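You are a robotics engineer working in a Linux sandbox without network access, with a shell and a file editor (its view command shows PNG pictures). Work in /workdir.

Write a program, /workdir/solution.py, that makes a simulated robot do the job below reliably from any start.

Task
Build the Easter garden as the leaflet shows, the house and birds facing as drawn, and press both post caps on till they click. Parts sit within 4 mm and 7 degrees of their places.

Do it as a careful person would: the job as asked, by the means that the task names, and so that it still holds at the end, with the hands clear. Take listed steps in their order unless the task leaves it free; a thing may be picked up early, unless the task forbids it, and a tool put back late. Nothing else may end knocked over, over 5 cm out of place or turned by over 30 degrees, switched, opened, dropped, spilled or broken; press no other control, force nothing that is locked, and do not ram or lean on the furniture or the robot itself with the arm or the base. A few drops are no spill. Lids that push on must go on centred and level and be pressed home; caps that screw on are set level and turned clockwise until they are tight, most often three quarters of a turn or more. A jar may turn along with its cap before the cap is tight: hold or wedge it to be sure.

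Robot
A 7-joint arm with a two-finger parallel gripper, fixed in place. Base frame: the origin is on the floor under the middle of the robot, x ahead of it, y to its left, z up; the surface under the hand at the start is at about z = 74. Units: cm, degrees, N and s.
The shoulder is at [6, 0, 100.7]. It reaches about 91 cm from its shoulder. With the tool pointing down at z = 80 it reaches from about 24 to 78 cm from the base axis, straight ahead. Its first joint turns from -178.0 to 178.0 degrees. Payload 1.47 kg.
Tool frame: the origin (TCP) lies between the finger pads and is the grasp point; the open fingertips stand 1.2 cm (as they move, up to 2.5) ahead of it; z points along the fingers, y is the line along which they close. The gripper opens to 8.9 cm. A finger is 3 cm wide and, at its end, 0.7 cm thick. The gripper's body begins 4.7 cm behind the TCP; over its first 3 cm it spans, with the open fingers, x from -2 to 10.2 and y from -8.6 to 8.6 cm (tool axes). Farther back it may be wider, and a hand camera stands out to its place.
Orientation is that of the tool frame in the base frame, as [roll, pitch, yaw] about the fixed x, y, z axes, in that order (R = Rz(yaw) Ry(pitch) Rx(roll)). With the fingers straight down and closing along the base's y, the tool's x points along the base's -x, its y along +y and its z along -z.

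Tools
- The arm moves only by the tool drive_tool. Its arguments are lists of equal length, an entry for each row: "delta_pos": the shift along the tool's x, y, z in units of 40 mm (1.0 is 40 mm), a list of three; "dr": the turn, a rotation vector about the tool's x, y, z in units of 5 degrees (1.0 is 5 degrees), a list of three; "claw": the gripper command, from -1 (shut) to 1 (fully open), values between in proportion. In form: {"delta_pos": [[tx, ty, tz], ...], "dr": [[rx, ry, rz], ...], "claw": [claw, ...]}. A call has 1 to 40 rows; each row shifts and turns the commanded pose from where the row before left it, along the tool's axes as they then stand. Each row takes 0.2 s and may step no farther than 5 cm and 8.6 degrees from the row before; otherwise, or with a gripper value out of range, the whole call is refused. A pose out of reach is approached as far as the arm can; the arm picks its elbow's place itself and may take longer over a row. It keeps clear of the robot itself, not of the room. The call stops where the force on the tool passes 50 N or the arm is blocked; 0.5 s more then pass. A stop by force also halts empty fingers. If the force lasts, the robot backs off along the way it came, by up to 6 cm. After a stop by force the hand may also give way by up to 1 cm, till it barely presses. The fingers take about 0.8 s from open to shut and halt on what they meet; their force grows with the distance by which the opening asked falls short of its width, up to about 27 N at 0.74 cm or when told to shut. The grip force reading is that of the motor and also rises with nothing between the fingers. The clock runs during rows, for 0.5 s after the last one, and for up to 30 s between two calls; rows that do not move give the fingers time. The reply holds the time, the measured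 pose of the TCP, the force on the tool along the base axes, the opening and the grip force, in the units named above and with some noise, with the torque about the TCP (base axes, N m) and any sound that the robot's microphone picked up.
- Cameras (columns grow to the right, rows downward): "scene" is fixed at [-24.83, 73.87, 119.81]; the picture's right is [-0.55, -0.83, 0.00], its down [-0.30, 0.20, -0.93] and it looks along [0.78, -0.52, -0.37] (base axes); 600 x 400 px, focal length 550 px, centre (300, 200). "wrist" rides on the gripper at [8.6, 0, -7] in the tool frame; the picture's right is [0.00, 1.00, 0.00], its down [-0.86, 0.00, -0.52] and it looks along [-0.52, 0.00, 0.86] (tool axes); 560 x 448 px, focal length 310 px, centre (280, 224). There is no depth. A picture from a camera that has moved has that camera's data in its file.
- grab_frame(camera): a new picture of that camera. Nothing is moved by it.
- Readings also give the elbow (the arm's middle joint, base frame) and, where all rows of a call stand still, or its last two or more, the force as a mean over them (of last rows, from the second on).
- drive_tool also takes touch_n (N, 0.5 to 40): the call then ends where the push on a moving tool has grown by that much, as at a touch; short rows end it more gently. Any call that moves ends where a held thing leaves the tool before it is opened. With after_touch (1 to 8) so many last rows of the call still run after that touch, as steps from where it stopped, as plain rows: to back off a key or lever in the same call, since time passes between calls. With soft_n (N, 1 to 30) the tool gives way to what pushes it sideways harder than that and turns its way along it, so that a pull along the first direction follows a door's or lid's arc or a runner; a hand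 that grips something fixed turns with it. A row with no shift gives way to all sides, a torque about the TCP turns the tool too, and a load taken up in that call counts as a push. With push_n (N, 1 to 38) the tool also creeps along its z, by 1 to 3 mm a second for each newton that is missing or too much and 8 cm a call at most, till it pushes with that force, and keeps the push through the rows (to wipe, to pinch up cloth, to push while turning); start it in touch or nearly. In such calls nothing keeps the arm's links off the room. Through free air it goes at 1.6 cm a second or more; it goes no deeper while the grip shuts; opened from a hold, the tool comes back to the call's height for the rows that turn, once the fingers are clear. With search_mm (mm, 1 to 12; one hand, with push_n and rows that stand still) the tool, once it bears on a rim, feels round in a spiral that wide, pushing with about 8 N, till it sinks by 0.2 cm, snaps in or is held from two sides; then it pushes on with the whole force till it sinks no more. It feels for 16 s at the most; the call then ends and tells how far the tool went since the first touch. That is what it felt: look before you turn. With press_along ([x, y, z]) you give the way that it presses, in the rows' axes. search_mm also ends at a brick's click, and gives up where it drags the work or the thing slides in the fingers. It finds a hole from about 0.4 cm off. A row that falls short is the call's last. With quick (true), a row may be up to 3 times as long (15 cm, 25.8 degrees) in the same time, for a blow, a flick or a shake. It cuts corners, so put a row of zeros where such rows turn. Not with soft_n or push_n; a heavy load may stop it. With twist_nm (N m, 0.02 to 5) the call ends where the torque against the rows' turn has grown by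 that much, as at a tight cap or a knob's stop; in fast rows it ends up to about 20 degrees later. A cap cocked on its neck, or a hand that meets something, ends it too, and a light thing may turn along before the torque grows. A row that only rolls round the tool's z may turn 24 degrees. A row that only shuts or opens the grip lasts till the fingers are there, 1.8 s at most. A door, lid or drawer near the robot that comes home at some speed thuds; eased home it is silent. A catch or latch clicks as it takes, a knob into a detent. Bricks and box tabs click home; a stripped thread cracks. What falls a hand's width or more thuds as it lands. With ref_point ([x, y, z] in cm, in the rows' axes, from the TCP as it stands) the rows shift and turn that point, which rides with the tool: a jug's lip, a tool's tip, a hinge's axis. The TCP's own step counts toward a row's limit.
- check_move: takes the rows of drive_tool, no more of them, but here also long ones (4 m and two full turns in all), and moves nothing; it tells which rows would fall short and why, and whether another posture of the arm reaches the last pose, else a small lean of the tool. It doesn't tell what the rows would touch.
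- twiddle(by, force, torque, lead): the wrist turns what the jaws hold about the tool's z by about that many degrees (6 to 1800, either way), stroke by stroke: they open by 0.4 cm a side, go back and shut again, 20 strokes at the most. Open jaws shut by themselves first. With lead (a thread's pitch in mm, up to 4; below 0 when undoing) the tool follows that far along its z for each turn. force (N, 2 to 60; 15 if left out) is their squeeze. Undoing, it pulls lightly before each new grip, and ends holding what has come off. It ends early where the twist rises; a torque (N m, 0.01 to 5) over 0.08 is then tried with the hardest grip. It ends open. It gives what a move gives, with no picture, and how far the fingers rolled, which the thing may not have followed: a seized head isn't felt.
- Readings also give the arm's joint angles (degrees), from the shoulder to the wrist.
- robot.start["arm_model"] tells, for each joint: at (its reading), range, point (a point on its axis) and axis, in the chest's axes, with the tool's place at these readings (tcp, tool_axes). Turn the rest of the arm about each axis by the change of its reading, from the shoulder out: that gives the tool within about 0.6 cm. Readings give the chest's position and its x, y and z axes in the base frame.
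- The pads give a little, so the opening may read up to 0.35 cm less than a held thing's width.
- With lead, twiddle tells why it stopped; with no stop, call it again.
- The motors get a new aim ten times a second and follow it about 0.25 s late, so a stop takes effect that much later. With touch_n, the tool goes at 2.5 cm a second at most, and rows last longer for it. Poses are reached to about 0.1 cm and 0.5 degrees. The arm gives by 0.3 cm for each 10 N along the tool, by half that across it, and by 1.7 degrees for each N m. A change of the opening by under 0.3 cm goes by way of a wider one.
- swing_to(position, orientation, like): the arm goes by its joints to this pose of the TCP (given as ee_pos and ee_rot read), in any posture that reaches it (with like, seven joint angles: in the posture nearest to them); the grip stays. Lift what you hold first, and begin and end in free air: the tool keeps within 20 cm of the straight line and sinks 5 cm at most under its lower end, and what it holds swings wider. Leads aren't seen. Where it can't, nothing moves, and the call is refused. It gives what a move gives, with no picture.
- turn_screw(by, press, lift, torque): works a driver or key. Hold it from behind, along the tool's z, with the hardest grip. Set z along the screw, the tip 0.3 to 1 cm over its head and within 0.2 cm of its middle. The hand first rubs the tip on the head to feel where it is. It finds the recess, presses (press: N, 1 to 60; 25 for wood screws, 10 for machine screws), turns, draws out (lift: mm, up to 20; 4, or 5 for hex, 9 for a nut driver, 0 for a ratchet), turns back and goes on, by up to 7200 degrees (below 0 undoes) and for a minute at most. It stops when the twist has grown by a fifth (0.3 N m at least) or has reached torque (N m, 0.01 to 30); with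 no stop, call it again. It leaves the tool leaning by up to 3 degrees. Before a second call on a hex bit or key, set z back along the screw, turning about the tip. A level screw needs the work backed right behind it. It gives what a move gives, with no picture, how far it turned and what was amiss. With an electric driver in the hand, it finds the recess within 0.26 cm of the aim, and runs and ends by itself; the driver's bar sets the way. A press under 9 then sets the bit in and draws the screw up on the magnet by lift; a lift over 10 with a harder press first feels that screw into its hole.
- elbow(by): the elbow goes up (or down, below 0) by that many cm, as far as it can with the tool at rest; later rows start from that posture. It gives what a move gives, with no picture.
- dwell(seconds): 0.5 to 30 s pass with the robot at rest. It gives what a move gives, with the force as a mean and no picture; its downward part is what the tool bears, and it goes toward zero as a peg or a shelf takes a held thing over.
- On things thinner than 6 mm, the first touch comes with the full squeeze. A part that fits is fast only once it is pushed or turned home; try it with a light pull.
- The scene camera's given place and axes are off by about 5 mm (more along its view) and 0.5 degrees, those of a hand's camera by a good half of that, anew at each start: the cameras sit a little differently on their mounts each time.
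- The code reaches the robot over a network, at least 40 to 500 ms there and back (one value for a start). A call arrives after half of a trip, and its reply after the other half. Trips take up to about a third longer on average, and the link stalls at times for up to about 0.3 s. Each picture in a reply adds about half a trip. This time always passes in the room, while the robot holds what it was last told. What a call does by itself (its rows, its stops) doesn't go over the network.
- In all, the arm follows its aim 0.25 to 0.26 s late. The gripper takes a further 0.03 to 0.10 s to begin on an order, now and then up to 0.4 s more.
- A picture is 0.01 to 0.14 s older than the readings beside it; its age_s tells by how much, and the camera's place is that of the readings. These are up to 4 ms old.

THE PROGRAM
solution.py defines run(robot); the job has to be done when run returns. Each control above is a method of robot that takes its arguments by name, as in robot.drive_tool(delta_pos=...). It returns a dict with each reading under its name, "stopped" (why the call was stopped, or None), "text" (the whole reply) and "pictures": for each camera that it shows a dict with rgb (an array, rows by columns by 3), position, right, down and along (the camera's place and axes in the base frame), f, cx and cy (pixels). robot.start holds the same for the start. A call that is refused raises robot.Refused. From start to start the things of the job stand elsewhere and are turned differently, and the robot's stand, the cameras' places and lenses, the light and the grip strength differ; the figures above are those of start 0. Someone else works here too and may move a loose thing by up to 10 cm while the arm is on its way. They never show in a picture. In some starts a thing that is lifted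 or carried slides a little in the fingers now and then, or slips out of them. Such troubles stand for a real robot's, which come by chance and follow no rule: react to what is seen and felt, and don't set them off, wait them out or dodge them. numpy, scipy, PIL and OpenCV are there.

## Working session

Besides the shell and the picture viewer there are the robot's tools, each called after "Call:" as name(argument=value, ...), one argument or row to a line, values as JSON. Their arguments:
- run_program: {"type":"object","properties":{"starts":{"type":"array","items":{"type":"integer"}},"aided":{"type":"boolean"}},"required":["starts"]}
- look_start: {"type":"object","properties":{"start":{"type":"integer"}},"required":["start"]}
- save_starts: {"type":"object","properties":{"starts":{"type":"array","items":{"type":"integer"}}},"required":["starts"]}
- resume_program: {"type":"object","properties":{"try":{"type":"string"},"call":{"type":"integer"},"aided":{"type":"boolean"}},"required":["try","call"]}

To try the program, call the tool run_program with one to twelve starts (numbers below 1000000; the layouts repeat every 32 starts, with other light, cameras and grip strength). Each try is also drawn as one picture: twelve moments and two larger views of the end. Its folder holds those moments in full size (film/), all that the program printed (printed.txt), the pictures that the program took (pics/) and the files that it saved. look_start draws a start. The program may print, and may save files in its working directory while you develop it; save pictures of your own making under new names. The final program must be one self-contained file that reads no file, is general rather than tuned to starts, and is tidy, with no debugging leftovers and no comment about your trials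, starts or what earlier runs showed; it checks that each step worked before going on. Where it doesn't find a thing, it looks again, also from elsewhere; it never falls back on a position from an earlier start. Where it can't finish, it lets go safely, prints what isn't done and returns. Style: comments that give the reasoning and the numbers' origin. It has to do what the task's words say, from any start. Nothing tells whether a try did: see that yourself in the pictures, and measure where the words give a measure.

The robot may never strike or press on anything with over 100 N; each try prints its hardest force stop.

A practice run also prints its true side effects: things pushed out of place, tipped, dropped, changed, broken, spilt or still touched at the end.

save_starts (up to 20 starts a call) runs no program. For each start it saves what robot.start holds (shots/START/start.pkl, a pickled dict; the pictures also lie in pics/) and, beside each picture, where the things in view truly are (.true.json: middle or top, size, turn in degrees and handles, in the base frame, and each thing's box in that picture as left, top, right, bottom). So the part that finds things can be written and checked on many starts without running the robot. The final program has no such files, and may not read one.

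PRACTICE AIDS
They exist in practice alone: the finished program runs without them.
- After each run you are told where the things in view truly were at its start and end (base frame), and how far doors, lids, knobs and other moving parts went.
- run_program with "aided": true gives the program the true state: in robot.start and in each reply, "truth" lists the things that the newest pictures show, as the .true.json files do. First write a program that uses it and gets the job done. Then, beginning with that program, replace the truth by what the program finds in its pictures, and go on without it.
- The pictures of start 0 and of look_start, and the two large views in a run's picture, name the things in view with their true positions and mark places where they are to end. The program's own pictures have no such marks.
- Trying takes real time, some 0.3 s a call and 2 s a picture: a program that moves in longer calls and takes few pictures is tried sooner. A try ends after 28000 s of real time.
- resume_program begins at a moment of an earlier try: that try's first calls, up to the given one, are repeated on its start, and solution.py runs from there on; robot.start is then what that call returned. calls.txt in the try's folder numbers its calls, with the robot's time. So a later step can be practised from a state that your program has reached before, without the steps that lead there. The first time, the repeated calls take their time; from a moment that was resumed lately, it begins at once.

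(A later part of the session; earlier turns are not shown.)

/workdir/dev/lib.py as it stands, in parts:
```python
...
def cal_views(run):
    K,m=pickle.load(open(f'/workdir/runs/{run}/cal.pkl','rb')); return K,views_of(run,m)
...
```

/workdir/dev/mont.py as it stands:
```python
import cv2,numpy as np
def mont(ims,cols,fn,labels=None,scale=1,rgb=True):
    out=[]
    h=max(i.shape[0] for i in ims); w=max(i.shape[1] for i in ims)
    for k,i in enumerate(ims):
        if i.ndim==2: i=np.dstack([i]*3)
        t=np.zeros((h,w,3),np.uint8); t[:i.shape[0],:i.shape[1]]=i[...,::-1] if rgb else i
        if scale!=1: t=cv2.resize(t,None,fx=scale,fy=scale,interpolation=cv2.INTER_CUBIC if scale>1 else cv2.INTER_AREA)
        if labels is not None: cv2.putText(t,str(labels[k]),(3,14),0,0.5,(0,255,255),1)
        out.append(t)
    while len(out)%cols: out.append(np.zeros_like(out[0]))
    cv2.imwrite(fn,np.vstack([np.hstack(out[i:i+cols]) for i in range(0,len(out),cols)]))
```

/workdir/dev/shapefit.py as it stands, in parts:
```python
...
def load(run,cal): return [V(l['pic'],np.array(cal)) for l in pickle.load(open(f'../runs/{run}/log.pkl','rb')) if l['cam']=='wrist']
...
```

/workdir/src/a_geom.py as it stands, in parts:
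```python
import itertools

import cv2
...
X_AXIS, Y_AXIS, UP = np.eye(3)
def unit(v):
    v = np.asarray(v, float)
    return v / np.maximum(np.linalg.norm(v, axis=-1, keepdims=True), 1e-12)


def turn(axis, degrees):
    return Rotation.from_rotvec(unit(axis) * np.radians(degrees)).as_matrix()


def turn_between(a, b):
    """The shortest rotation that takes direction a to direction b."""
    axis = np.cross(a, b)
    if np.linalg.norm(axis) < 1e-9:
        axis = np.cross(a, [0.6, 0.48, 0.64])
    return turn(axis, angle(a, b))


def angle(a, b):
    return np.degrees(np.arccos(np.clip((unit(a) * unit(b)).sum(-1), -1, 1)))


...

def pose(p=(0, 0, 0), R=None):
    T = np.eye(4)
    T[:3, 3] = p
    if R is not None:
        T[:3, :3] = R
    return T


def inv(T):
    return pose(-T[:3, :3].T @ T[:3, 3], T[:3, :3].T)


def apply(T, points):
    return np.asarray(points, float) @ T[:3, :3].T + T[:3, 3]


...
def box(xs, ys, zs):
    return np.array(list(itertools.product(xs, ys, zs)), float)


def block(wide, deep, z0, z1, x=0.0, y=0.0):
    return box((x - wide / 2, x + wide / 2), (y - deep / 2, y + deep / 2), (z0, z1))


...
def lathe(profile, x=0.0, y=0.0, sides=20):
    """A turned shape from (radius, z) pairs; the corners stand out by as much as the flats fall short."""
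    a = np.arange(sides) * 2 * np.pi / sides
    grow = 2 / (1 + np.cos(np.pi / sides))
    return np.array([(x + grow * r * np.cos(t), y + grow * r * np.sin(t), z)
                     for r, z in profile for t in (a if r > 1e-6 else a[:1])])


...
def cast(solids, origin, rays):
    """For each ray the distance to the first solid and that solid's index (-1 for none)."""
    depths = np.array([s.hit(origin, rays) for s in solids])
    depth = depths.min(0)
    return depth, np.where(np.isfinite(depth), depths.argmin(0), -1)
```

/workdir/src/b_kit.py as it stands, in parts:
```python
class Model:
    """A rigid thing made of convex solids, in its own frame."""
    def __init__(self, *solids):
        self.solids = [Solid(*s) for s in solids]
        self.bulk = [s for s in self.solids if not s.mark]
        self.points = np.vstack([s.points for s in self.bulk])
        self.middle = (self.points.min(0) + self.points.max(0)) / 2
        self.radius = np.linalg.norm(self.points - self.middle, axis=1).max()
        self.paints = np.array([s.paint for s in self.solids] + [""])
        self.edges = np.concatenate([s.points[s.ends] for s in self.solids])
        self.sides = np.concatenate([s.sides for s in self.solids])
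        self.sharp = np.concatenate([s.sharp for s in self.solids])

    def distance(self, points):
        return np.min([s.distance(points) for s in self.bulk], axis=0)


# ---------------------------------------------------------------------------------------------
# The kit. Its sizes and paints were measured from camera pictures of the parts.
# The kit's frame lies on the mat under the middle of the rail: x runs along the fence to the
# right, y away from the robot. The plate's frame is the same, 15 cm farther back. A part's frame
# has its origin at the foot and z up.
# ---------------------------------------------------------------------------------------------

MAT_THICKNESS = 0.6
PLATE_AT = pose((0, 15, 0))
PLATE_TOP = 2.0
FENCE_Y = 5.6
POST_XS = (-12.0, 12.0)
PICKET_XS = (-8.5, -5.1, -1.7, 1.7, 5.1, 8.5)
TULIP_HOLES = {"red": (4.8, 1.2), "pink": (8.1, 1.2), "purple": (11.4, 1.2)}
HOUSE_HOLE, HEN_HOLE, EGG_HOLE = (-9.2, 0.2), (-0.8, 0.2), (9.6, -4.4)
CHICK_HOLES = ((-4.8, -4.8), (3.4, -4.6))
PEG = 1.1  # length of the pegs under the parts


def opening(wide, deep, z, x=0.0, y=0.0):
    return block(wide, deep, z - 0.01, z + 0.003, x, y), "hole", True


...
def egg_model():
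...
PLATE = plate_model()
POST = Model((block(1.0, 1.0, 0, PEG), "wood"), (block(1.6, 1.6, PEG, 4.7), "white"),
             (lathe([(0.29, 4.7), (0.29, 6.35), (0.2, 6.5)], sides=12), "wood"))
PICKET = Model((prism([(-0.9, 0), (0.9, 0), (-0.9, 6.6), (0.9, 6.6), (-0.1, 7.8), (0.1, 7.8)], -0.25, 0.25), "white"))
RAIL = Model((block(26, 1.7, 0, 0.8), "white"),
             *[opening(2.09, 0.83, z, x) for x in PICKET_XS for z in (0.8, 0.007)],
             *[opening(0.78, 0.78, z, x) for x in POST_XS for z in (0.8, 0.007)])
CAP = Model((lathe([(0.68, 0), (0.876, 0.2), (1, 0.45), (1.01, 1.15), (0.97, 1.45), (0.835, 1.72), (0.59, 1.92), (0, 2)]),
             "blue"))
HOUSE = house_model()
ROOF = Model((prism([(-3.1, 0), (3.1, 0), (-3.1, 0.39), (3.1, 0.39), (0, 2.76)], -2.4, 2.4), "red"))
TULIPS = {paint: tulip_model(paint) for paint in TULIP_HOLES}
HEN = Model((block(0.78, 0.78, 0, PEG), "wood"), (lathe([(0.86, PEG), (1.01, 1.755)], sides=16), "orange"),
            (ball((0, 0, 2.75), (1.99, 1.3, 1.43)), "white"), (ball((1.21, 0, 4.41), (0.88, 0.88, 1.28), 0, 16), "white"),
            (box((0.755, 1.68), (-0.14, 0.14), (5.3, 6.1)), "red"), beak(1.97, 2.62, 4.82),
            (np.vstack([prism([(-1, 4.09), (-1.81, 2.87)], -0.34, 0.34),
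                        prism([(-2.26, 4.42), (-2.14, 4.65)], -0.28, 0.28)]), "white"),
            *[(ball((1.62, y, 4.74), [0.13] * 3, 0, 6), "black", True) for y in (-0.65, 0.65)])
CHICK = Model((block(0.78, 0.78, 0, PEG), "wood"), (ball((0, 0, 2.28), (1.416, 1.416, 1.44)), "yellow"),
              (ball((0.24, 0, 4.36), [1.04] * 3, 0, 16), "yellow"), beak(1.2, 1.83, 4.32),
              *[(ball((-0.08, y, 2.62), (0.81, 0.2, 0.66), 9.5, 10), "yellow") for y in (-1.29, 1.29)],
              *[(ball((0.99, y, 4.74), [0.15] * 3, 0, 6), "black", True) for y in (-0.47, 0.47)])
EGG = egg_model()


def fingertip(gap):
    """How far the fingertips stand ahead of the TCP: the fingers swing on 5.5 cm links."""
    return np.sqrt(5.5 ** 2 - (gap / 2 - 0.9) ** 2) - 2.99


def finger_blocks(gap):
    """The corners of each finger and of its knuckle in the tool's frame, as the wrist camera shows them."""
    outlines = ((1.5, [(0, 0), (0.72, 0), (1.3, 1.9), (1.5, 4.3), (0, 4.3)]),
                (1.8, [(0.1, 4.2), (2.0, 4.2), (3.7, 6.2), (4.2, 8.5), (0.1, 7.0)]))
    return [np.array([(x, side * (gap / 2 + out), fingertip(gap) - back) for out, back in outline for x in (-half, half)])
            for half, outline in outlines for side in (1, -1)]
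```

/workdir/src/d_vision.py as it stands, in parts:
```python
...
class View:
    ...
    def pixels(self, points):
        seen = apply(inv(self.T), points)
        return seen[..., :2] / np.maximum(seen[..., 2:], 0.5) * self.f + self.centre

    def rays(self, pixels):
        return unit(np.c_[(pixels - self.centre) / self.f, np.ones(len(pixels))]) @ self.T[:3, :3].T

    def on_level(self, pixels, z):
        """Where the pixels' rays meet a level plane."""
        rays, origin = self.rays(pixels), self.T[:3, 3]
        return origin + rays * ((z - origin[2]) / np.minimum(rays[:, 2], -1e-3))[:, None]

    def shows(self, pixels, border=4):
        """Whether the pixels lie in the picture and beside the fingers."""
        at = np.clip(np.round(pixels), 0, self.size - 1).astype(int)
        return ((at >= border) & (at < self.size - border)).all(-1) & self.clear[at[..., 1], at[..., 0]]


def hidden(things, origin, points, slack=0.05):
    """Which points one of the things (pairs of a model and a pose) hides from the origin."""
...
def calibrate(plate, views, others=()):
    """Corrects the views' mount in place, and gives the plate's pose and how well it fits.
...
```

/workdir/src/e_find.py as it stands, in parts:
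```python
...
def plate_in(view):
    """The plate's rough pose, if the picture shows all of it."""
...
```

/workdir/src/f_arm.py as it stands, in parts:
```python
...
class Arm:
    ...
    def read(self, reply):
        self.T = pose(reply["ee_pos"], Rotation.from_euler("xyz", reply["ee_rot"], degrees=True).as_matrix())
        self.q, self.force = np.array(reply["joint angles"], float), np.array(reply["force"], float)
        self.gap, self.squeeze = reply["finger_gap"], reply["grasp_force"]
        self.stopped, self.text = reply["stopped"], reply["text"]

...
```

View /workdir/v/a.png

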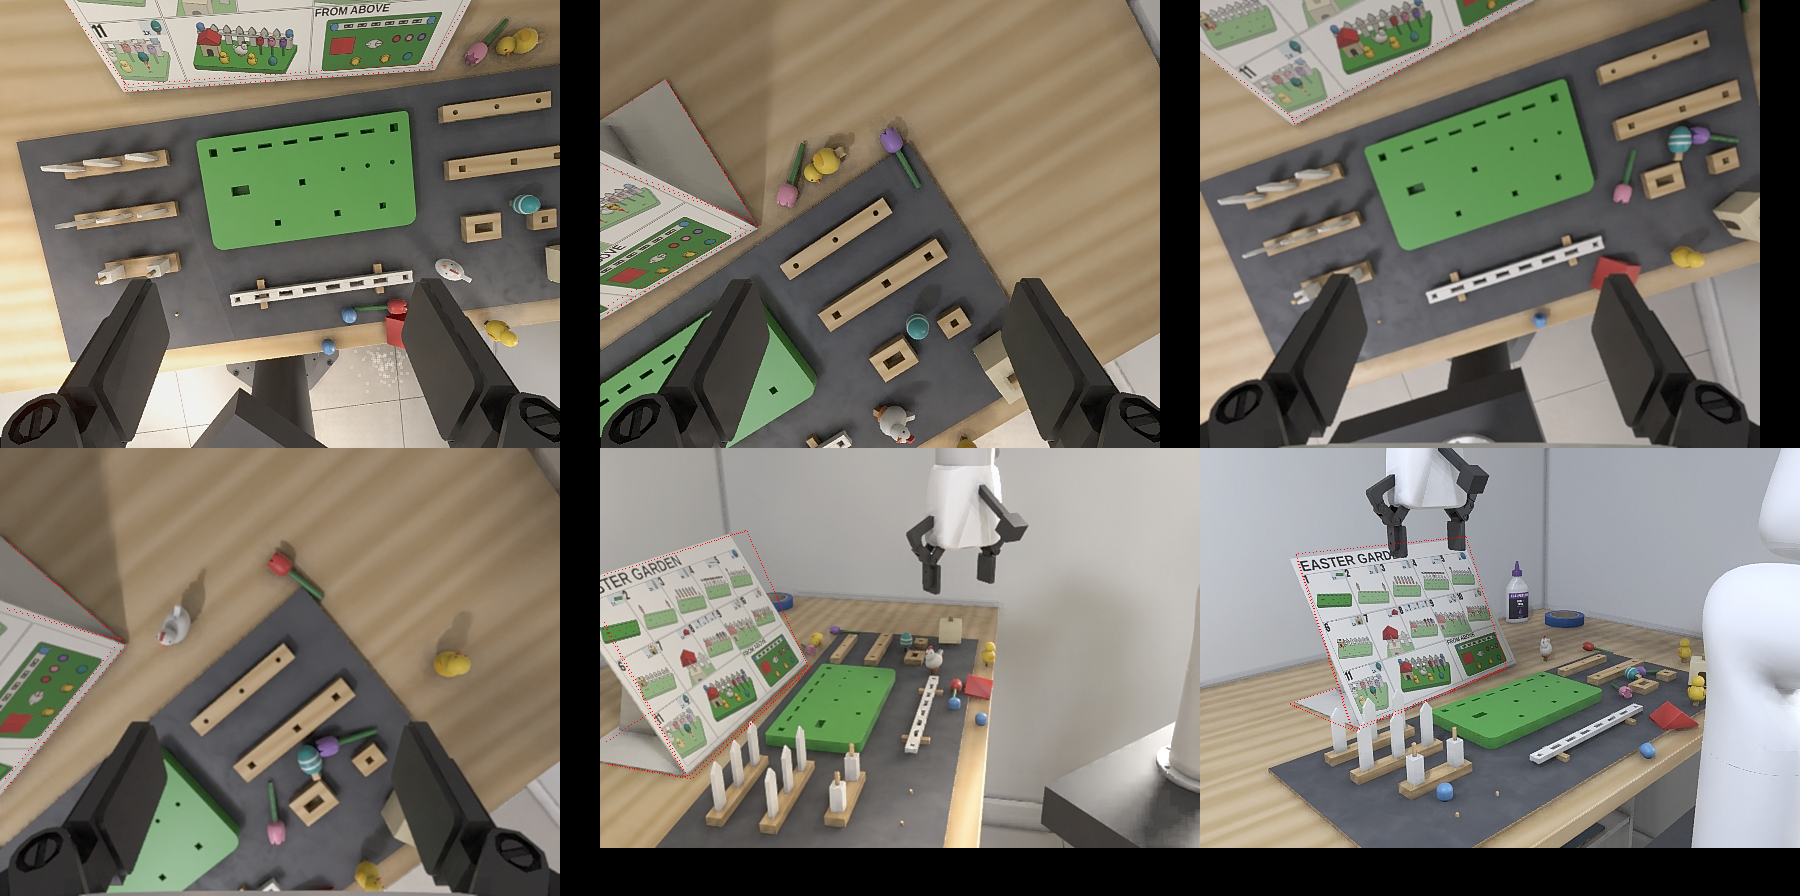

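```bash
cd /workdir; python3 - <<'EOF'
s=open('src/b_kit.py').read()
s=s.replace('''EGG = egg_model()
''','''EGG = egg_model()

HOLDER_TOP = 1.3
RACKED_POSTS = [(x, 6.5) for x in (-21.5, -28)]
RACKED_PICKETS = [(x, y) for y in (14, 21) for x in (-20.5, -25.5, -30.5)]
RAIL_REST = 0.8
TULIP_STANDS = [(x, 21.5) for x in (20.5, 26, 31.5)]
PEG_STANDS = [(21, 14), (28, 14), (33.8, 14), (32, 5.5)]
HOUSE_STAND = (23.5, 5.5)
TABLE_FRONT = -10.3
MAT = Model((box((-39, 39), (-7, 26), (-MAT_THICKNESS, 0)), "mat"))
HOLDERS = Model(*[(block(wide, deep, 0, HOLDER_TOP, x, y), "wood") for x, y, wide, deep in (
                    (-24.75, 6.5, 10.1, 2.6), (-25.5, 14, 14, 2), (-25.5, 21, 14, 2), (26, 21.5, 14.2, 2),
                    (27.4, 14, 16.4, 2.6), (23.5, 5.5, 4.8, 3.6), (32, 5.5, 3.2, 2.6))],
                *[(block(1, 4.4, 0, RAIL_REST, x), "wood") for x in (-8.5, 8.5)],
                *[(lathe([(0.2, 0), (0.2, 0.6)], x, -1.5, 8), "wood") for x, _ in RACKED_POSTS],
                *[opening(0.82, 0.82, HOLDER_TOP, *at) for at in PEG_STANDS],
                opening(2.42, 1.22, HOLDER_TOP, *HOUSE_STAND))
# The leaflet leans back on a foot 19 cm deep; the wedge takes in every lean from 58 to 70 degrees.
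LEAFLET = Model(([(x, y, z) for x in (-21, 21) for y, z in ((0, 0), (0, 0.3), (10.5, 28.5), (16.5, 26), (19.1, 0))], "white"))
''')
open('src/b_kit.py','w').write(s)
EOF
cd dev; cat > t6.py <<'EOF'
from lib import *
import collections
D=collections.defaultdict(list)
def labels(v,things,step=1):
    yy,xx=np.mgrid[:448:step,:560:step]; rays=v.rays(np.c_[xx.ravel(),yy.ravel()]); best=np.full(len(rays),np.inf); lab=np.full(len(rays),'',object)
    for m,T in things:
        d,k=cast(m.solids,apply(inv(T),v.T[:3,3]),rays@T[:3,:3]); w=d<best; best[w]=d[w]; lab[w]=m.paints[k[w]]
    return lab.reshape(xx.shape)
for s in (0,3,5,8,9,10):
    K,vs=cal_views(f'008_start{s}'); out=[]
    for v in vs:
        lab=labels(v,[(MAT,K),(HOLDERS,K),(PLATE,K@PLATE_AT)],4); im=v.rgb[::4,::4].astype(float); ok=v.clear[::4,::4]
        r=[]
        for p in ('mat','green','wood'):
            m=(lab==p)&ok
            c=np.median(im[m],0) if m.sum()>20 else np.zeros(3)+np.nan; r.append(f'{c[1]:.0f}:{c[0]/c[1]:.2f},{c[2]/c[1]:.2f}')
        out.append(' '.join(r))
    print(s,' | '.join(out[::2]+out[-1:]))
EOF
python3 t6.py
```

```text
0 59:1.03,0.98 134:0.56,0.44 122:1.21,0.70 | 57:1.05,0.96 125:0.58,0.44 109:1.24,0.70 | 47:1.00,1.00 117:0.58,0.49 98:1.27,0.70 | 49:1.00,1.02 131:0.56,0.47 119:1.24,0.70 | 53:1.00,1.02 147:0.67,0.64 125:1.21,0.72
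3 75:0.99,1.05 158:0.52,0.44 138:1.17,0.75 | 59:0.97,1.05 115:0.51,0.44 103:1.17,0.75 | 59:1.00,1.03 142:0.55,0.49 129:1.22,0.71 | 58:1.00,1.03 153:0.73,0.72 130:1.18,0.73 | 58:1.00,1.03 153:0.73,0.72 130:1.18,0.73
5 57:1.00,1.02 125:0.54,0.46 114:1.22,0.72 | 61:1.00,1.03 117:0.56,0.48 104:1.20,0.74 | 52:1.00,1.06 123:0.59,0.52 108:1.24,0.69 | 49:1.00,1.04 123:0.55,0.47 116:1.23,0.72 | 56:1.00,1.05 161:0.73,0.72 133:1.20,0.74
8 57:1.04,0.98 130:0.55,0.44 123:1.22,0.69 | 64:1.00,1.02 122:0.57,0.46 122:1.20,0.73 | 48:1.00,0.98 114:0.60,0.50 104:1.22,0.73 | 52:1.02,0.98 131:0.57,0.47 123:1.24,0.67 | 52:1.04,0.98 147:0.73,0.66 123:1.22,0.69
9 65:1.00,1.05 146:0.55,0.48 138:1.18,0.77 | 66:1.00,1.05 134:0.54,0.47 126:1.17,0.74 | 60:0.98,1.08 143:0.59,0.55 126:1.20,0.76 | 56:0.98,1.07 139:0.57,0.52 131:1.19,0.76 | 63:0.98,1.08 166:0.71,0.72 144:1.18,0.77
10 63:1.03,1.03 141:0.56,0.45 131:1.24,0.72 | 61:1.05,1.02 123:0.55,0.45 112:1.25,0.72 | 64:1.06,1.00 153:0.59,0.48 141:1.26,0.70 | 64:1.08,1.03 180:0.76,0.69 153:1.24,0.73 | 64:1.08,1.03 180:0.76,0.69 153:1.24,0.73
```

```bash
cd /workdir/dev; cat >> lib.py <<'EOF'
def labels(v,things,step=1):
    yy,xx=np.mgrid[:448:step,:560:step]; rays=v.rays(np.c_[xx.ravel(),yy.ravel()]); best=np.full(len(rays),np.inf); lab=np.full(len(rays),'',object)
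    for m,T in things:
        d,k=cast(m.solids,apply(inv(T),v.T[:3,3]),rays@T[:3,:3]); w=d<best; best[w]=d[w]; lab[w]=m.paints[k[w]]
    return lab.reshape(xx.shape)
def truth_of(s):
    out={}
    for f in glob.glob(f'/workdir/shots/{s%32}/pics/*.true.json'):
        for t in json.load(open(f))['things']: out[(t['name'],*t['centre'])]=t
    return list(out.values())
EOF
cat > t7.py <<'EOF'
from lib import *
import collections
D=collections.defaultdict(list)
for s in (0,2,3,5,7,8,9,10):
    K,vs=cal_views(f'008_start{s}')
    if s in (2,7): vs=vs[:3]; vs[0].mount[:]=np.eye(4); P,_=calibrate(plate_in(vs[0]),vs); K=P@inv(PLATE_AT)
    things=[(MAT,K),(HOLDERS,K),(PLATE,K@PLATE_AT),(Model((box((-50,-41),(-8,20),(-1,-.6)),'table'),(box((49,52),(-8,30),(-1,-.6)),'table')),K)]
    for t in truth_of(s):
        m={'hen house':HOUSE,'hen house roof':ROOF,'wooden hen':HEN,'peg chick':CHICK,'garden egg':EGG,'post cap':CAP,'fence picket':PICKET,'fence post':POST,'fence rail':RAIL}.get(t['name'])
        if m and t['tilt']<3 and not (s==0 and m is HEN):
            R=turn(UP,t['yaw']-90*(m is CHICK)); things.append((m,pose(t['centre']-R@m.middle,R)))
        if 'tulip' in t['name']:
            a=turn(UP,t['yaw']-90)@[np.sin(np.radians(t['tilt'])),0,np.cos(np.radians(t['tilt']))]; R=turn_between(UP,a); T=pose(t['centre']-a*3.6,R)
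            for v in vs:
                p=v.pixels(apply(T,(0,0,6)))
                if v.shows(p): c=v.rgb[int(p[1]),int(p[0])].astype(float); break
            things.append((TULIPS['purple' if c[2]>c[0] else 'pink' if c[1]>.5*c[0] else 'red'],T))
    L=[labels(v,things,1) for v in vs]
    mat=np.median(np.vstack([v.rgb[(l=='mat')&v.clear] for v,l in zip(vs,L)]),0)
    for v,l in zip(vs,L):
        im=v.rgb/mat*mat.mean(); ref=np.median(im[(l=='mat')&v.clear].mean(1))
        for p in set(l.ravel())-{''}:
            m=(cv2.erode((l==p).astype(np.uint8),np.ones((3,3)))>0)&v.clear; c=im[m]; c=c[np.random.permutation(len(c))[:150]]
            D[p].append(np.c_[c,np.full(len(c),ref)])
pic=np.full((900,1500,3),255,np.uint8)
for p,c in D.items():
    c=np.vstack(c)
    if len(c)<10: continue
    h,sat,val=cv2.cvtColor(np.float32(c[None,:,:3]/255),cv2.COLOR_RGB2HSV)[0].T; h0=np.degrees(np.angle(np.exp(1j*np.radians(h)).mean())); dh=(h-h0+180)%360-180
    q=(3,15,50,85,97); print(f'{p:7s}{len(c):6d} hue',(h0+np.percentile(dh,q)).round(0),'sat',np.percentile(sat,q).round(2),'val/ref',np.percentile(val*255/c[:,3],q).round(1))
EOF
python3 t7.py
```

```text
white    7571 hue [ 32.  36.  44.  66. 152.] sat [0.02 0.04 0.07 0.13 0.19] val/ref [1.1 1.9 3.  3.9 4.3]
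wood     7800 hue [32. 34. 35. 37. 40.] sat [0.33 0.38 0.43 0.48 0.52] val/ref [1.  1.8 2.6 3.  3.2]
pink     4143 hue [-21. -18. -16. -12.  37.] sat [0.31 0.35 0.38 0.4  0.45] val/ref [1.1 1.9 2.8 3.3 3.6]
green    7800 hue [107. 108. 109. 111. 114.] sat [0.3  0.45 0.55 0.58 0.6 ] val/ref [1.1 1.7 2.4 2.7 2.9]
yellow   3248 hue [38. 41. 45. 47. 50.] sat [0.56 0.67 0.75 0.8  0.86] val/ref [1.6 1.9 2.5 3.2 3.6]
red      5013 hue [ 1.  2.  3.  4. 11.] sat [0.39 0.6  0.7  0.74 0.81] val/ref [0.9 1.4 2.3 2.9 3.3]
mat      7800 hue [-242. -157.  -99.   27.   60.] sat [0.   0.02 0.03 0.06 0.14] val/ref [0.4 0.8 1.  1.3 1.7]
stem     5064 hue [ 89. 110. 118. 121. 126.] sat [0.23 0.34 0.42 0.47 0.51] val/ref [0.6 0.9 1.3 1.7 2.1]
hole     7800 hue [ 22.  31. 108. 114. 120.] sat [0.04 0.12 0.7  1.   1.  ] val/ref [0.2 0.3 0.7 1.2 2. ]
cream    3590 hue [38. 40. 42. 44. 47.] sat [0.22 0.24 0.27 0.33 0.37] val/ref [1.5 1.8 2.7 3.2 3.4]
table    7200 hue [33. 34. 35. 40. 50.] sat [0.21 0.28 0.36 0.42 0.45] val/ref [1.8 2.1 2.6 3.5 4.2]
purple   4373 hue [-183.  -91.  -87.  -84.  -75.] sat [0.2  0.35 0.42 0.44 0.52] val/ref [0.7 1.3 2.  2.5 2.8]
orange    283 hue [17. 20. 22. 24. 45.] sat [0.15 0.51 0.69 0.8  0.86] val/ref [0.8 1.1 1.7 2.9 3.4]
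brown     887 hue [17. 21. 26. 33. 38.] sat [0.28 0.32 0.39 0.46 0.52] val/ref [0.4 0.6 0.8 0.9 1.4]
```

```bash
cd /workdir; python3 - <<'EOF'
s=open('src/b_kit.py').read()
s=s.replace('''        self.sharp = np.concatenate([s.sharp for s in self.solids])

    def distance(self, points):
        return np.min([s.distance(points) for s in self.bulk], axis=0)
''','''        self.sharp = np.concatenate([s.sharp for s in self.solids])
        self.core = max(self.bulk, key=lambda s: ConvexHull(s.points).volume)
        self.corners = self.points[np.unique((self.points @ all_around(60).T).argmax(0))]

    def distance(self, points):
        return np.min([s.distance(points) for s in self.bulk], axis=0)

    @functools.cached_property
    def aspects(self):
        """What shows from each of many sides: 80 surface points, their solids and the area they stand for."""
        sides, step = all_around(150), self.radius / 22
        grid = np.stack(np.meshgrid(*[np.arange(-22.0, 23) * step] * 2), -1).reshape(-1, 2)
        points, solids, areas = [], [], []
        for side in sides:
            origin = self.middle + 30 * self.radius * side
            rays = unit(self.middle + grid @ turn_between(UP, side)[:, :2].T - origin)
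            depth, solid = cast(self.solids, origin, rays)
            hits = np.nonzero(solid >= 0)[0]
            some = hits[(np.arange(80) * 0.618 % 1 * len(hits)).astype(int)]
            points.append(origin + rays[some] * depth[some, None])
            solids.append(solid[some])
            areas.append(len(hits) * step ** 2)
        return sides, np.float32(points), np.array(solids), np.array(areas)
''')
open('src/b_kit.py','w').write(s)
s=open('src/a_geom.py').read()
s=s.replace("import itertools\n","import functools\nimport itertools\n")
s=s.replace('''def pose(p=''','''def all_around(count):
    """Directions spread evenly over the sphere."""
    z, a = 1 - (2 * np.arange(count) + 1) / count, np.arange(count) * np.pi * (3 - np.sqrt(5))
    return np.c_[np.sqrt(1 - z * z) * np.cos(a), np.sqrt(1 - z * z) * np.sin(a), z]


def pose(p=''')
open('src/a_geom.py','w').write(s)
s=open('src/e_find.py').read()
s+='''

# Hue (degrees) and saturation, the scatter along and across the saturation's direction, and the
# brightness as a multiple of the mat's with the scatter of its logarithm. The mat is taken as grey.
PAINTS = {
    "mat": (0, 0.0, 0.05, 0.04, 0.95, 0.40), "table": (35, 0.37, 0.06, 0.015, 2.3, 0.40),
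    "wood": (35, 0.43, 0.06, 0.02, 2.2, 0.40), "green": (109, 0.53, 0.10, 0.025, 2.1, 0.40),
    "hole": (110, 0.40, 0.35, 0.30, 0.6, 0.60), "white": (44, 0.07, 0.05, 0.03, 2.9, 0.28),
    "cream": (42, 0.27, 0.04, 0.012, 2.6, 0.28), "brown": (25, 0.40, 0.08, 0.05, 0.8, 0.30),
    "yellow": (45, 0.74, 0.09, 0.04, 2.5, 0.30), "orange": (22, 0.68, 0.11, 0.04, 1.9, 0.40),
    "red": (3, 0.68, 0.10, 0.025, 2.1, 0.35), "pink": (344, 0.38, 0.05, 0.03, 2.6, 0.30),
    "purple": (273, 0.40, 0.06, 0.035, 1.9, 0.35), "blue": (210, 0.50, 0.08, 0.035, 2.3, 0.35),
    "teal": (182, 0.52, 0.12, 0.05, 1.7, 0.35), "stem": (118, 0.41, 0.08, 0.04, 1.25, 0.35),
    "black": (40, 0.25, 0.25, 0.10, 0.6, 0.50),
}
ANY_PAINT = -2.5  # log density of a colour that nothing explains, on the scale of Evidence.likeness
SURE = 3.0  # no pixel counts for more than this, for or against


class Evidence:
    """How much better each pixel of a view suits a paint than what is known to be there."""

    def __init__(self, view, world, skip=()):
        self.view, self.cache = view, {}
        expected, blocked = self.sketch(world, skip)
        self.open = view.clear & ~blocked
        rgb = view.rgb / world.tint.astype(np.float32)
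        hue, saturation, self.value = cv2.split(cv2.cvtColor(rgb, cv2.COLOR_RGB2HSV))
        self.chroma = cv2.polarToCart(saturation, hue, angleInDegrees=True)
        # Dark pixels are grainy, and a clipped channel bends the hue.
        self.doubt = (1.5 / (self.value + 5)) ** 2 + np.float32(0.05 ** 2) * (view.rgb.max(2) > 248)
        levels = [self.value[::4, ::4][(expected == k)[::4, ::4] & self.open[::4, ::4]] / paint[4]
                  for k, paint in enumerate(PAINTS.values())]
        self.brightness = np.log((self.value + 1) / np.float32(np.median(np.concatenate(levels + [[55.0]]))))
        self.known = np.full(expected.shape, ANY_PAINT, np.float32)
        for k, paint in enumerate(PAINTS):
            # Beyond the table lie the grey floor and the robot's stand.
            where = (expected == k) | ((expected == 255) & (paint in ("mat", "white")))
            where = cv2.dilate(where.astype(np.uint8), np.ones((5, 5), np.uint8)) > 0
            self.known[where] = np.maximum(self.known[where], self.likeness(paint, where))

    def sketch(self, world, skip):
        """The paint that each pixel should show, by its index, and where the leaflet fills the picture."""
        view, index = self.view, list(PAINTS).index
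        rows, columns = np.mgrid[1.5:view.size[1]:4, 1.5:view.size[0]:4]
        pixels = np.c_[columns.ravel(), rows.ravel()]
        x, y, _ = apply(inv(world.kit), view.on_level(pixels, world.kit[2, 3])).T
        ground = np.where((abs(x) < 39) & (y > -7) & (y < 26), index("mat"), np.where(y > TABLE_FRONT, index("table"), 255))
        leaflet = np.zeros(len(pixels), bool)
        if world.leaflet.T is not None:
            leaflet = hidden([(LEAFLET, world.leaflet.T)], view.T[:3, 3], view.T[:3, 3] + 300 * view.rays(pixels))
        expected, blocked = (cv2.resize(a.astype(np.uint8).reshape(rows.shape), tuple(view.size), interpolation=cv2.INTER_NEAREST)
                             for a in (ground, leaflet))
        for model, T in world.shapes(world.mat, world.leaflet, *skip):
            eye = apply(inv(T), view.T[:3, 3])
            for solid in model.bulk + [s for s in model.solids if s.mark and s.middle @ eye > 0 or s.paint == "hole"]:
                points = apply(T, solid.points)
                if apply(inv(view.T), points)[:, 2].min() > 1:
                    cv2.fillConvexPoly(expected, cv2.convexHull(view.pixels(points).round().astype(np.int32)), index(solid.paint))
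        return expected, cv2.dilate(blocked, np.ones((9, 9), np.uint8)) > 0

    def likeness(self, paint, where=...):
        """The log density of the pixels' colours under a paint, with long tails for glints and shadows."""
        hue, saturation, along, across, level, spread = PAINTS[paint]
        c, s = float(np.cos(np.radians(hue))), float(np.sin(np.radians(hue)))
        a, b = self.chroma[0][where], self.chroma[1][where]
        along, across = along ** 2 + self.doubt[where], across ** 2 + self.doubt[where]
        off = (a * c + b * s - saturation) ** 2 / along + (b * c - a * s) ** 2 / across
        shade = ((self.brightness[where] - float(np.log(level))) / spread) ** 2
        return -4 * np.log1p(off / 6) - 2.5 * np.log1p(shade / 4) - 0.5 * np.log(along * across * spread ** 2) - 4.5

    def of(self, paint):
        if paint not in self.cache:
            self.cache[paint] = np.clip(self.likeness(paint) - self.known, -SURE, SURE) * self.open
        return self.cache[paint]


def spot(model, evidences, world, centre=None, within=np.inf):
    """Places where several views show the paint of the model's main solid in about its size, best first."""
    size = -model.core.distance(model.core.middle[None])[0]
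    places, maps = [], []
    for evidence in evidences:
        view = evidence.view
        width = max(3, int(1.6 * max(size, 0.5) * view.f / max(view.T[2, 3] - world.kit[2, 3], 12))) | 1
        inner, outer = (cv2.blur(evidence.of(model.core.paint), (k * width, k * width)) for k in (1, 5))
        maps.append(inner - np.maximum(outer, 0))
        rows, columns = np.nonzero((inner > 0.3) & (cv2.GaussianBlur(inner, (0, 0), width / 3)
                                                    >= cv2.dilate(cv2.GaussianBlur(inner, (0, 0), width / 3), np.ones((width, width)))))
        best = np.argsort(-maps[-1][rows, columns])[:25]
        places += [view.on_level(np.c_[columns[best], rows[best]], world.kit[2, 3] + z) for z in np.arange(0, 8, 0.7)]
    places = np.vstack(places)
    x, y, _ = apply(inv(world.kit), places).T
    above = places[:, 2] - world.ground.at(places)
    keep = (abs(x) < 62) & (y > TABLE_FRONT - 3) & (y < 48) & (above > size - 0.6) & (above < model.core.middle[2] + 2.5)
    if centre is not None:
        keep &= np.linalg.norm(places - centre, axis=1) < within
    places, total, count = places[keep], 0.0, 0.5
    for evidence, merit in zip(evidences, maps):
        pixels = evidence.view.pixels(places)
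        columns, rows = np.clip(pixels.round(), 0, evidence.view.size - 1).astype(int).T
        seen = evidence.view.shows(pixels) & evidence.open[rows, columns]
        total, count = total + seen * np.maximum(merit[rows, columns], -1.5), count + seen
    merit, chosen = total / count ** 0.75, []
    for k in np.argsort(-merit):
        if merit[k] > 0.2 and all(np.linalg.norm(places[k] - other) > 1 + 1.5 * size for other in chosen):
            chosen.append(places[k])
    return chosen[:4]


def search_poses(model, place, evidences, world, rng):
    """Poses with the model's main solid near the place that cover its paints well, best first.

    Random turns each climb on their own, so that poses which look alike all stay in the race.
    """
    sides, points, solids, areas = model.aspects
    points, corners = points - np.float32(model.core.middle), np.float32(model.corners - model.core.middle)
    paints, paint_of = np.unique(model.paints[:-1], return_inverse=True)
    maps = [np.array([cv2.copyMakeBorder(cv2.blur(e.of(p), (3, 3)), 1, 1, 1, 1, cv2.BORDER_CONSTANT) for p in paints]) for e in evidences]

    def merits(R, p):
        clearance = corners @ np.float32(R.transpose(0, 2, 1)) + np.float32(p[:, None])
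        clearance = (clearance[..., 2] - world.ground.at(clearance)).min(1)
        total = -0.5 * areas.mean() * np.minimum(clearance ** 2, 1)
        for evidence, stack in zip(evidences, maps):
            view = evidence.view
            axes, eye = view.T[:3, :3], view.T[:3, 3]
            side = (((eye - p)[:, None] @ R)[:, 0] @ sides.T).argmax(1)
            seen = points[side] @ np.float32(R.transpose(0, 2, 1) @ axes) + np.float32((p - eye) @ axes)[:, None]
            at = np.clip(seen[..., :2] / seen[..., 2:] * view.f + np.float32(view.centre + 1.5), 0, view.size + 1).astype(np.int32)
            total += areas[side] * stack[paint_of[solids[side]], at[..., 1], at[..., 0]].mean(1)
        return total

    R = Rotation.random(1500, rng).as_matrix()
    R[:60] = [turn(UP, 6 * k) for k in range(60)]
    p = place + rng.normal(0, 0.15, (len(R), 3))
    merit = merits(R, p)
    for kept, degrees, shift in [(200, 14, 0.35)] * 3 + [(90, 9, 0.2)] * 5 + [(40, 5, 0.1)] * 8:
        best = np.argsort(-merit)[:kept]
        R, p, merit = R[best], p[best], merit[best]
        for turning, shifting in ((1, 0.3), (0, 1), (0.6, 0.6)):
            R1 = Rotation.from_rotvec(rng.normal(0, turning * np.radians(degrees), (kept, 3))).as_matrix() @ R
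            p1 = p + rng.normal(0, shifting * shift, (kept, 3))
            merit1 = merits(R1, p1)
            better = merit1 > merit
            R[better], p[better], merit[better] = R1[better], p1[better], merit1[better]
    return [pose(p[k] - R[k] @ model.core.middle, R[k]) for k in np.argsort(-merit)]


def paint_merit(model, T, evidences, others=()):
    """The evidence summed over all that the views should show of the model, and that area (both in cm^2)."""
    total = area = 0.0
    for evidence in evidences:
        view = evidence.view
        eye, corners = view.T[:3, 3], view.pixels(apply(T, model.corners))
        low, high = np.maximum(corners.min(0) - 2, 0).astype(int), np.minimum(corners.max(0) + 3, view.size).astype(int)
        if (high <= low).any():
            continue
        scale = np.linalg.norm(apply(T, model.middle) - eye) / view.f
        step = max(1, int(0.035 * model.radius / scale))
        rows, columns = np.mgrid[low[1] // step * step:high[1]:step, low[0] // step * step:high[0]:step].reshape(2, -1)
        rays = view.rays(np.c_[columns, rows])
        depth, solid = cast(model.solids, apply(inv(T), eye), rays @ T[:3, :3])
        seen = (solid >= 0) & evidence.open[rows, columns]
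        seen[seen] = ~hidden(others, eye, eye + rays[seen] * depth[seen, None], 0.3)
        for k in np.unique(solid[seen]):
            here = seen & (solid == k)
            total += evidence.of(model.paints[k])[rows[here], columns[here]].sum() * (step * scale) ** 2
        area += seen.sum() * (step * scale) ** 2
    return total, area
'''
open('src/e_find.py','w').write(s)
EOF
cat > src/e_world.py <<'EOF'


# ---------------------------------------------------------------------------------------------
# What is known about the table
# ---------------------------------------------------------------------------------------------

class Thing:
    """Something on the table. T is None while its place is unknown or it is in the hand."""

    def __init__(self, name, model, T=None):
        self.name, self.model, self.T = name, model, T


class Relief:
    """The height of everything on the table, on a grid in the kit's frame."""

    CELL = 0.1
    LOW, HIGH = np.array([-70.0, -25.0]), np.array([70.0, 65.0])

    def __init__(self, kit, shapes):
        self.from_base, self.wider = inv(kit), {}
        self.size = ((self.HIGH - self.LOW) / self.CELL).round().astype(int)
        self.heights = np.full(self.size, kit[2, 3] - MAT_THICKNESS, np.float32)
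        for model, T in shapes:
            for solid in model.bulk:
                self.add(solid, self.from_base @ T, kit[2, 3])

    def add(self, solid, T, base):
        cells = (apply(T, solid.points)[:, :2] - self.LOW) / self.CELL
        low, high = np.clip([np.floor(cells.min(0)), np.ceil(cells.max(0)) + 1], 0, self.size).astype(int)
        if (high <= low).any():
            return
        covered = np.zeros(high - low, np.uint8)
        cv2.fillConvexPoly(covered, cv2.convexHull((16 * (cells - low)[:, ::-1]).round().astype(np.int32)), 1, shift=4)
        i, j = np.array(np.nonzero(covered)) + low[:, None]
        normals = solid.planes[:, :3] @ T[:3, :3].T
        upper = normals[:, 2] > 0.1
        normals, offsets = normals[upper], solid.planes[upper, 3] - normals[upper] @ T[:3, 3]
        top = (-((np.c_[i, j] * self.CELL + self.LOW) @ normals[:, :2].T + offsets) / normals[:, 2]).min(1)
        self.heights[i, j] = np.maximum(self.heights[i, j], top + base)

    def at(self, points, margin=0.0):
        """The greatest height within `margin` of each point."""
        if margin not in self.wider:
            width = 2 * round(margin / self.CELL) + 1
            self.wider[margin] = cv2.dilate(self.heights, cv2.getStructuringElement(cv2.MORPH_ELLIPSE, (width, width)))
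        cells = (points @ np.float32(self.from_base[:2, :3].T) + np.float32(self.from_base[:2, 3] - self.LOW)) / self.CELL
        cells = np.clip(cells + 0.5, 0, self.size - 1).astype(np.int32)
        return self.wider[margin][cells[..., 0], cells[..., 1]]


class World:
    def __init__(self, plate, views):
        self.kit = plate @ inv(PLATE_AT)
        self.mat, self.holders = Thing("mat", MAT, self.kit), Thing("holders", HOLDERS, self.kit)
        self.plate, self.leaflet = Thing("plate", PLATE, plate), Thing("leaflet", LEAFLET)
        self.parts = []
        self.ground = Relief(self.kit, self.shapes())
        # The mat is grey, so its colour in the pictures is the tint of the light and the camera.
        bare = apply(self.kit, box(np.arange(-37.0, 38), (-5, -3, 3, 24.5), (0,)))
        seen = [view.rgb[tuple(pixels[view.shows(pixels)].astype(int).T[::-1])] for view in views for pixels in [view.pixels(bare)]]
        self.tint = np.median(np.vstack(seen) / (np.vstack(seen).mean(1, keepdims=True) + 1e-3), axis=0)

    def things(self, *skip):
        return [t for t in (self.mat, self.holders, self.plate, self.leaflet, *self.parts) if t.T is not None and t not in skip]

    def shapes(self, *skip):
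        return [(t.model, t.T) for t in self.things(*skip)]
EOF
cd dev; cat > t8.py <<'EOF'
from lib import *
rng=np.random.default_rng(0); ims=[]
for s in map(int,sys.argv[1:]):
    K,vs=cal_views(f'008_start{s}'); W=World(K@PLATE_AT,vs); t0=time.time()
    W.parts=[Thing('post',POST,K@pose((*p,.2))) for p in RACKED_POSTS]+[Thing('picket',PICKET,K@pose((*p,.1))) for p in RACKED_PICKETS]+[Thing('rail',RAIL,K@pose((0,0,.8)))]
    W.leaflet.T=K@pose((-3,29,-.6))
    ev=[Evidence(v,W) for v in vs]; print(s,W.tint,time.time()-t0)
    cols=dict(white=(255,255,255),cream=(255,160,120),yellow=(255,255,0),red=(255,0,0),pink=(255,100,200),purple=(150,0,255),blue=(0,100,255),teal=(0,255,255),stem=(0,255,0),orange=(255,100,0))
    for e in (ev[1],ev[-3],ev[-2],ev[-1]):
        E=np.array([e.of(p) for p in cols]); im=(np.array(list(cols.values()))[E.argmax(0)]*np.clip(E.max(0)/3,0,1)[...,None]*.8+e.view.rgb*.2).astype(np.uint8); ims.append(im)
    for name,m in [('roof',ROOF),('house',HOUSE),('hen',HEN),('chick',CHICK),('egg',EGG),('cap',CAP)]+list(TULIPS.items()):
        t0=time.time(); c=spot(m,ev,W); print('  ',name,[apply(inv(K),p).round(1).tolist() for p in c],round(time.time()-t0,2))
mont(ims,4,'../v/a.png',scale=.8)
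EOF
python3 t8.py 0 3 8
```

```text
0 [1.023 0.992 0.983] 0.22267580032348633
   roof [[11.6, -10.0, 0.0], [10.6, -4.4, 1.4], [9.8, -7.7, 1.4], [13.3, -9.0, 2.8]] 0.06
   house [[33.9, -0.8, 2.1], [-41.1, 7.0, 1.4], [-47.8, -2.7, 2.8], [-41.1, -1.2, 1.4]] 0.09
   hen [[19.0, -0.8, 1.4], [33.3, -2.7, 2.1], [-45.0, 0.7, 0.7], [-48.3, -1.9, 4.2]] 0.06
   chick [[29.8, 29.2, 1.4], [24.0, -10.4, 0.7], [24.8, -9.3, 3.5]] 0.06
   egg [[28.4, 8.2, 2.8]] 0.06
   cap [[0.1, -9.5, 0.7], [3.4, -5.0, 0.7], [1.1, -8.5, 2.8]] 0.05
   red [[11.6, -10.0, 0.0], [10.6, -4.4, 1.4], [9.8, -7.7, 1.4], [11.1, -3.2, 4.9]] 0.05
   pink [[24.1, 28.7, 0.7]] 0.05
   purple [[36.8, 26.7, 7.0], [37.4, 27.2, 0.7], [37.1, 27.0, 3.5]] 0.05
3 [0.97  0.983 1.046] 0.18314743041992188
   roof [[30.0, 1.0, 1.4], [31.5, -5.1, 1.4]] 0.04
   house [[47.6, 14.3, 2.1], [-50.6, -5.2, 1.4], [-48.7, -3.5, 4.9], [-44.9, 1.1, 2.8]] 0.07
   hen [[20.7, 10.9, 1.4], [19.5, 29.1, 0.7], [19.8, 43.8, 1.4], [20.9, 42.2, 4.2]] 0.05
   chick [[17.7, -8.3, 2.8], [32.9, 25.7, 3.5], [32.8, 27.3, 0.7]] 0.05
   egg [[39.8, 6.5, 2.8]] 0.05
   cap [[2.0, -4.1, 1.4], [-9.6, -8.9, 0.7], [-10.9, -7.6, 2.8]] 0.04
   red [[31.5, -5.1, 1.4], [30.3, 0.8, 0.7], [29.1, 1.4, 3.5], [31.2, 2.9, 4.9]] 0.04
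   pink [[40.2, -2.2, 0.7], [38.7, -1.6, 2.8]] 0.04
   purple [[12.1, -3.2, 1.4], [9.4, -1.1, 7.7]] 0.04
8 [1.    0.988 1.009] 0.1938321590423584
   roof [[20.7, -1.4, 0.7], [19.9, -1.0, 3.5], [15.9, 12.1, 1.4]] 0.05
   house [[37.0, 0.8, 3.5], [-41.0, 7.7, 3.5], [-44.3, 12.7, 2.1], [-50.0, -3.7, 3.5]] 0.08
   hen [[1.3, -6.3, 2.8], [-52.1, -6.8, 0.7], [-50.1, -5.0, 4.2]] 0.06
   chick [[32.8, -6.9, 2.1], [37.2, 31.7, 0.7]] 0.06
   egg [[10.6, -7.0, 2.8]] 0.05
   cap [[-37.1, 10.6, 0.7], [-32.0, 2.8, 0.7], [-35.4, 10.8, 2.8], [-30.5, 3.4, 2.8]] 0.05
   red [[20.7, -1.4, 0.7], [19.9, -1.0, 3.5], [15.9, 12.1, 1.4], [19.6, -0.2, 6.3]] 0.05
   pink [[23.3, 10.8, 1.4]] 0.05
   purple [[26.2, 29.7, 0.7]] 0.05
```

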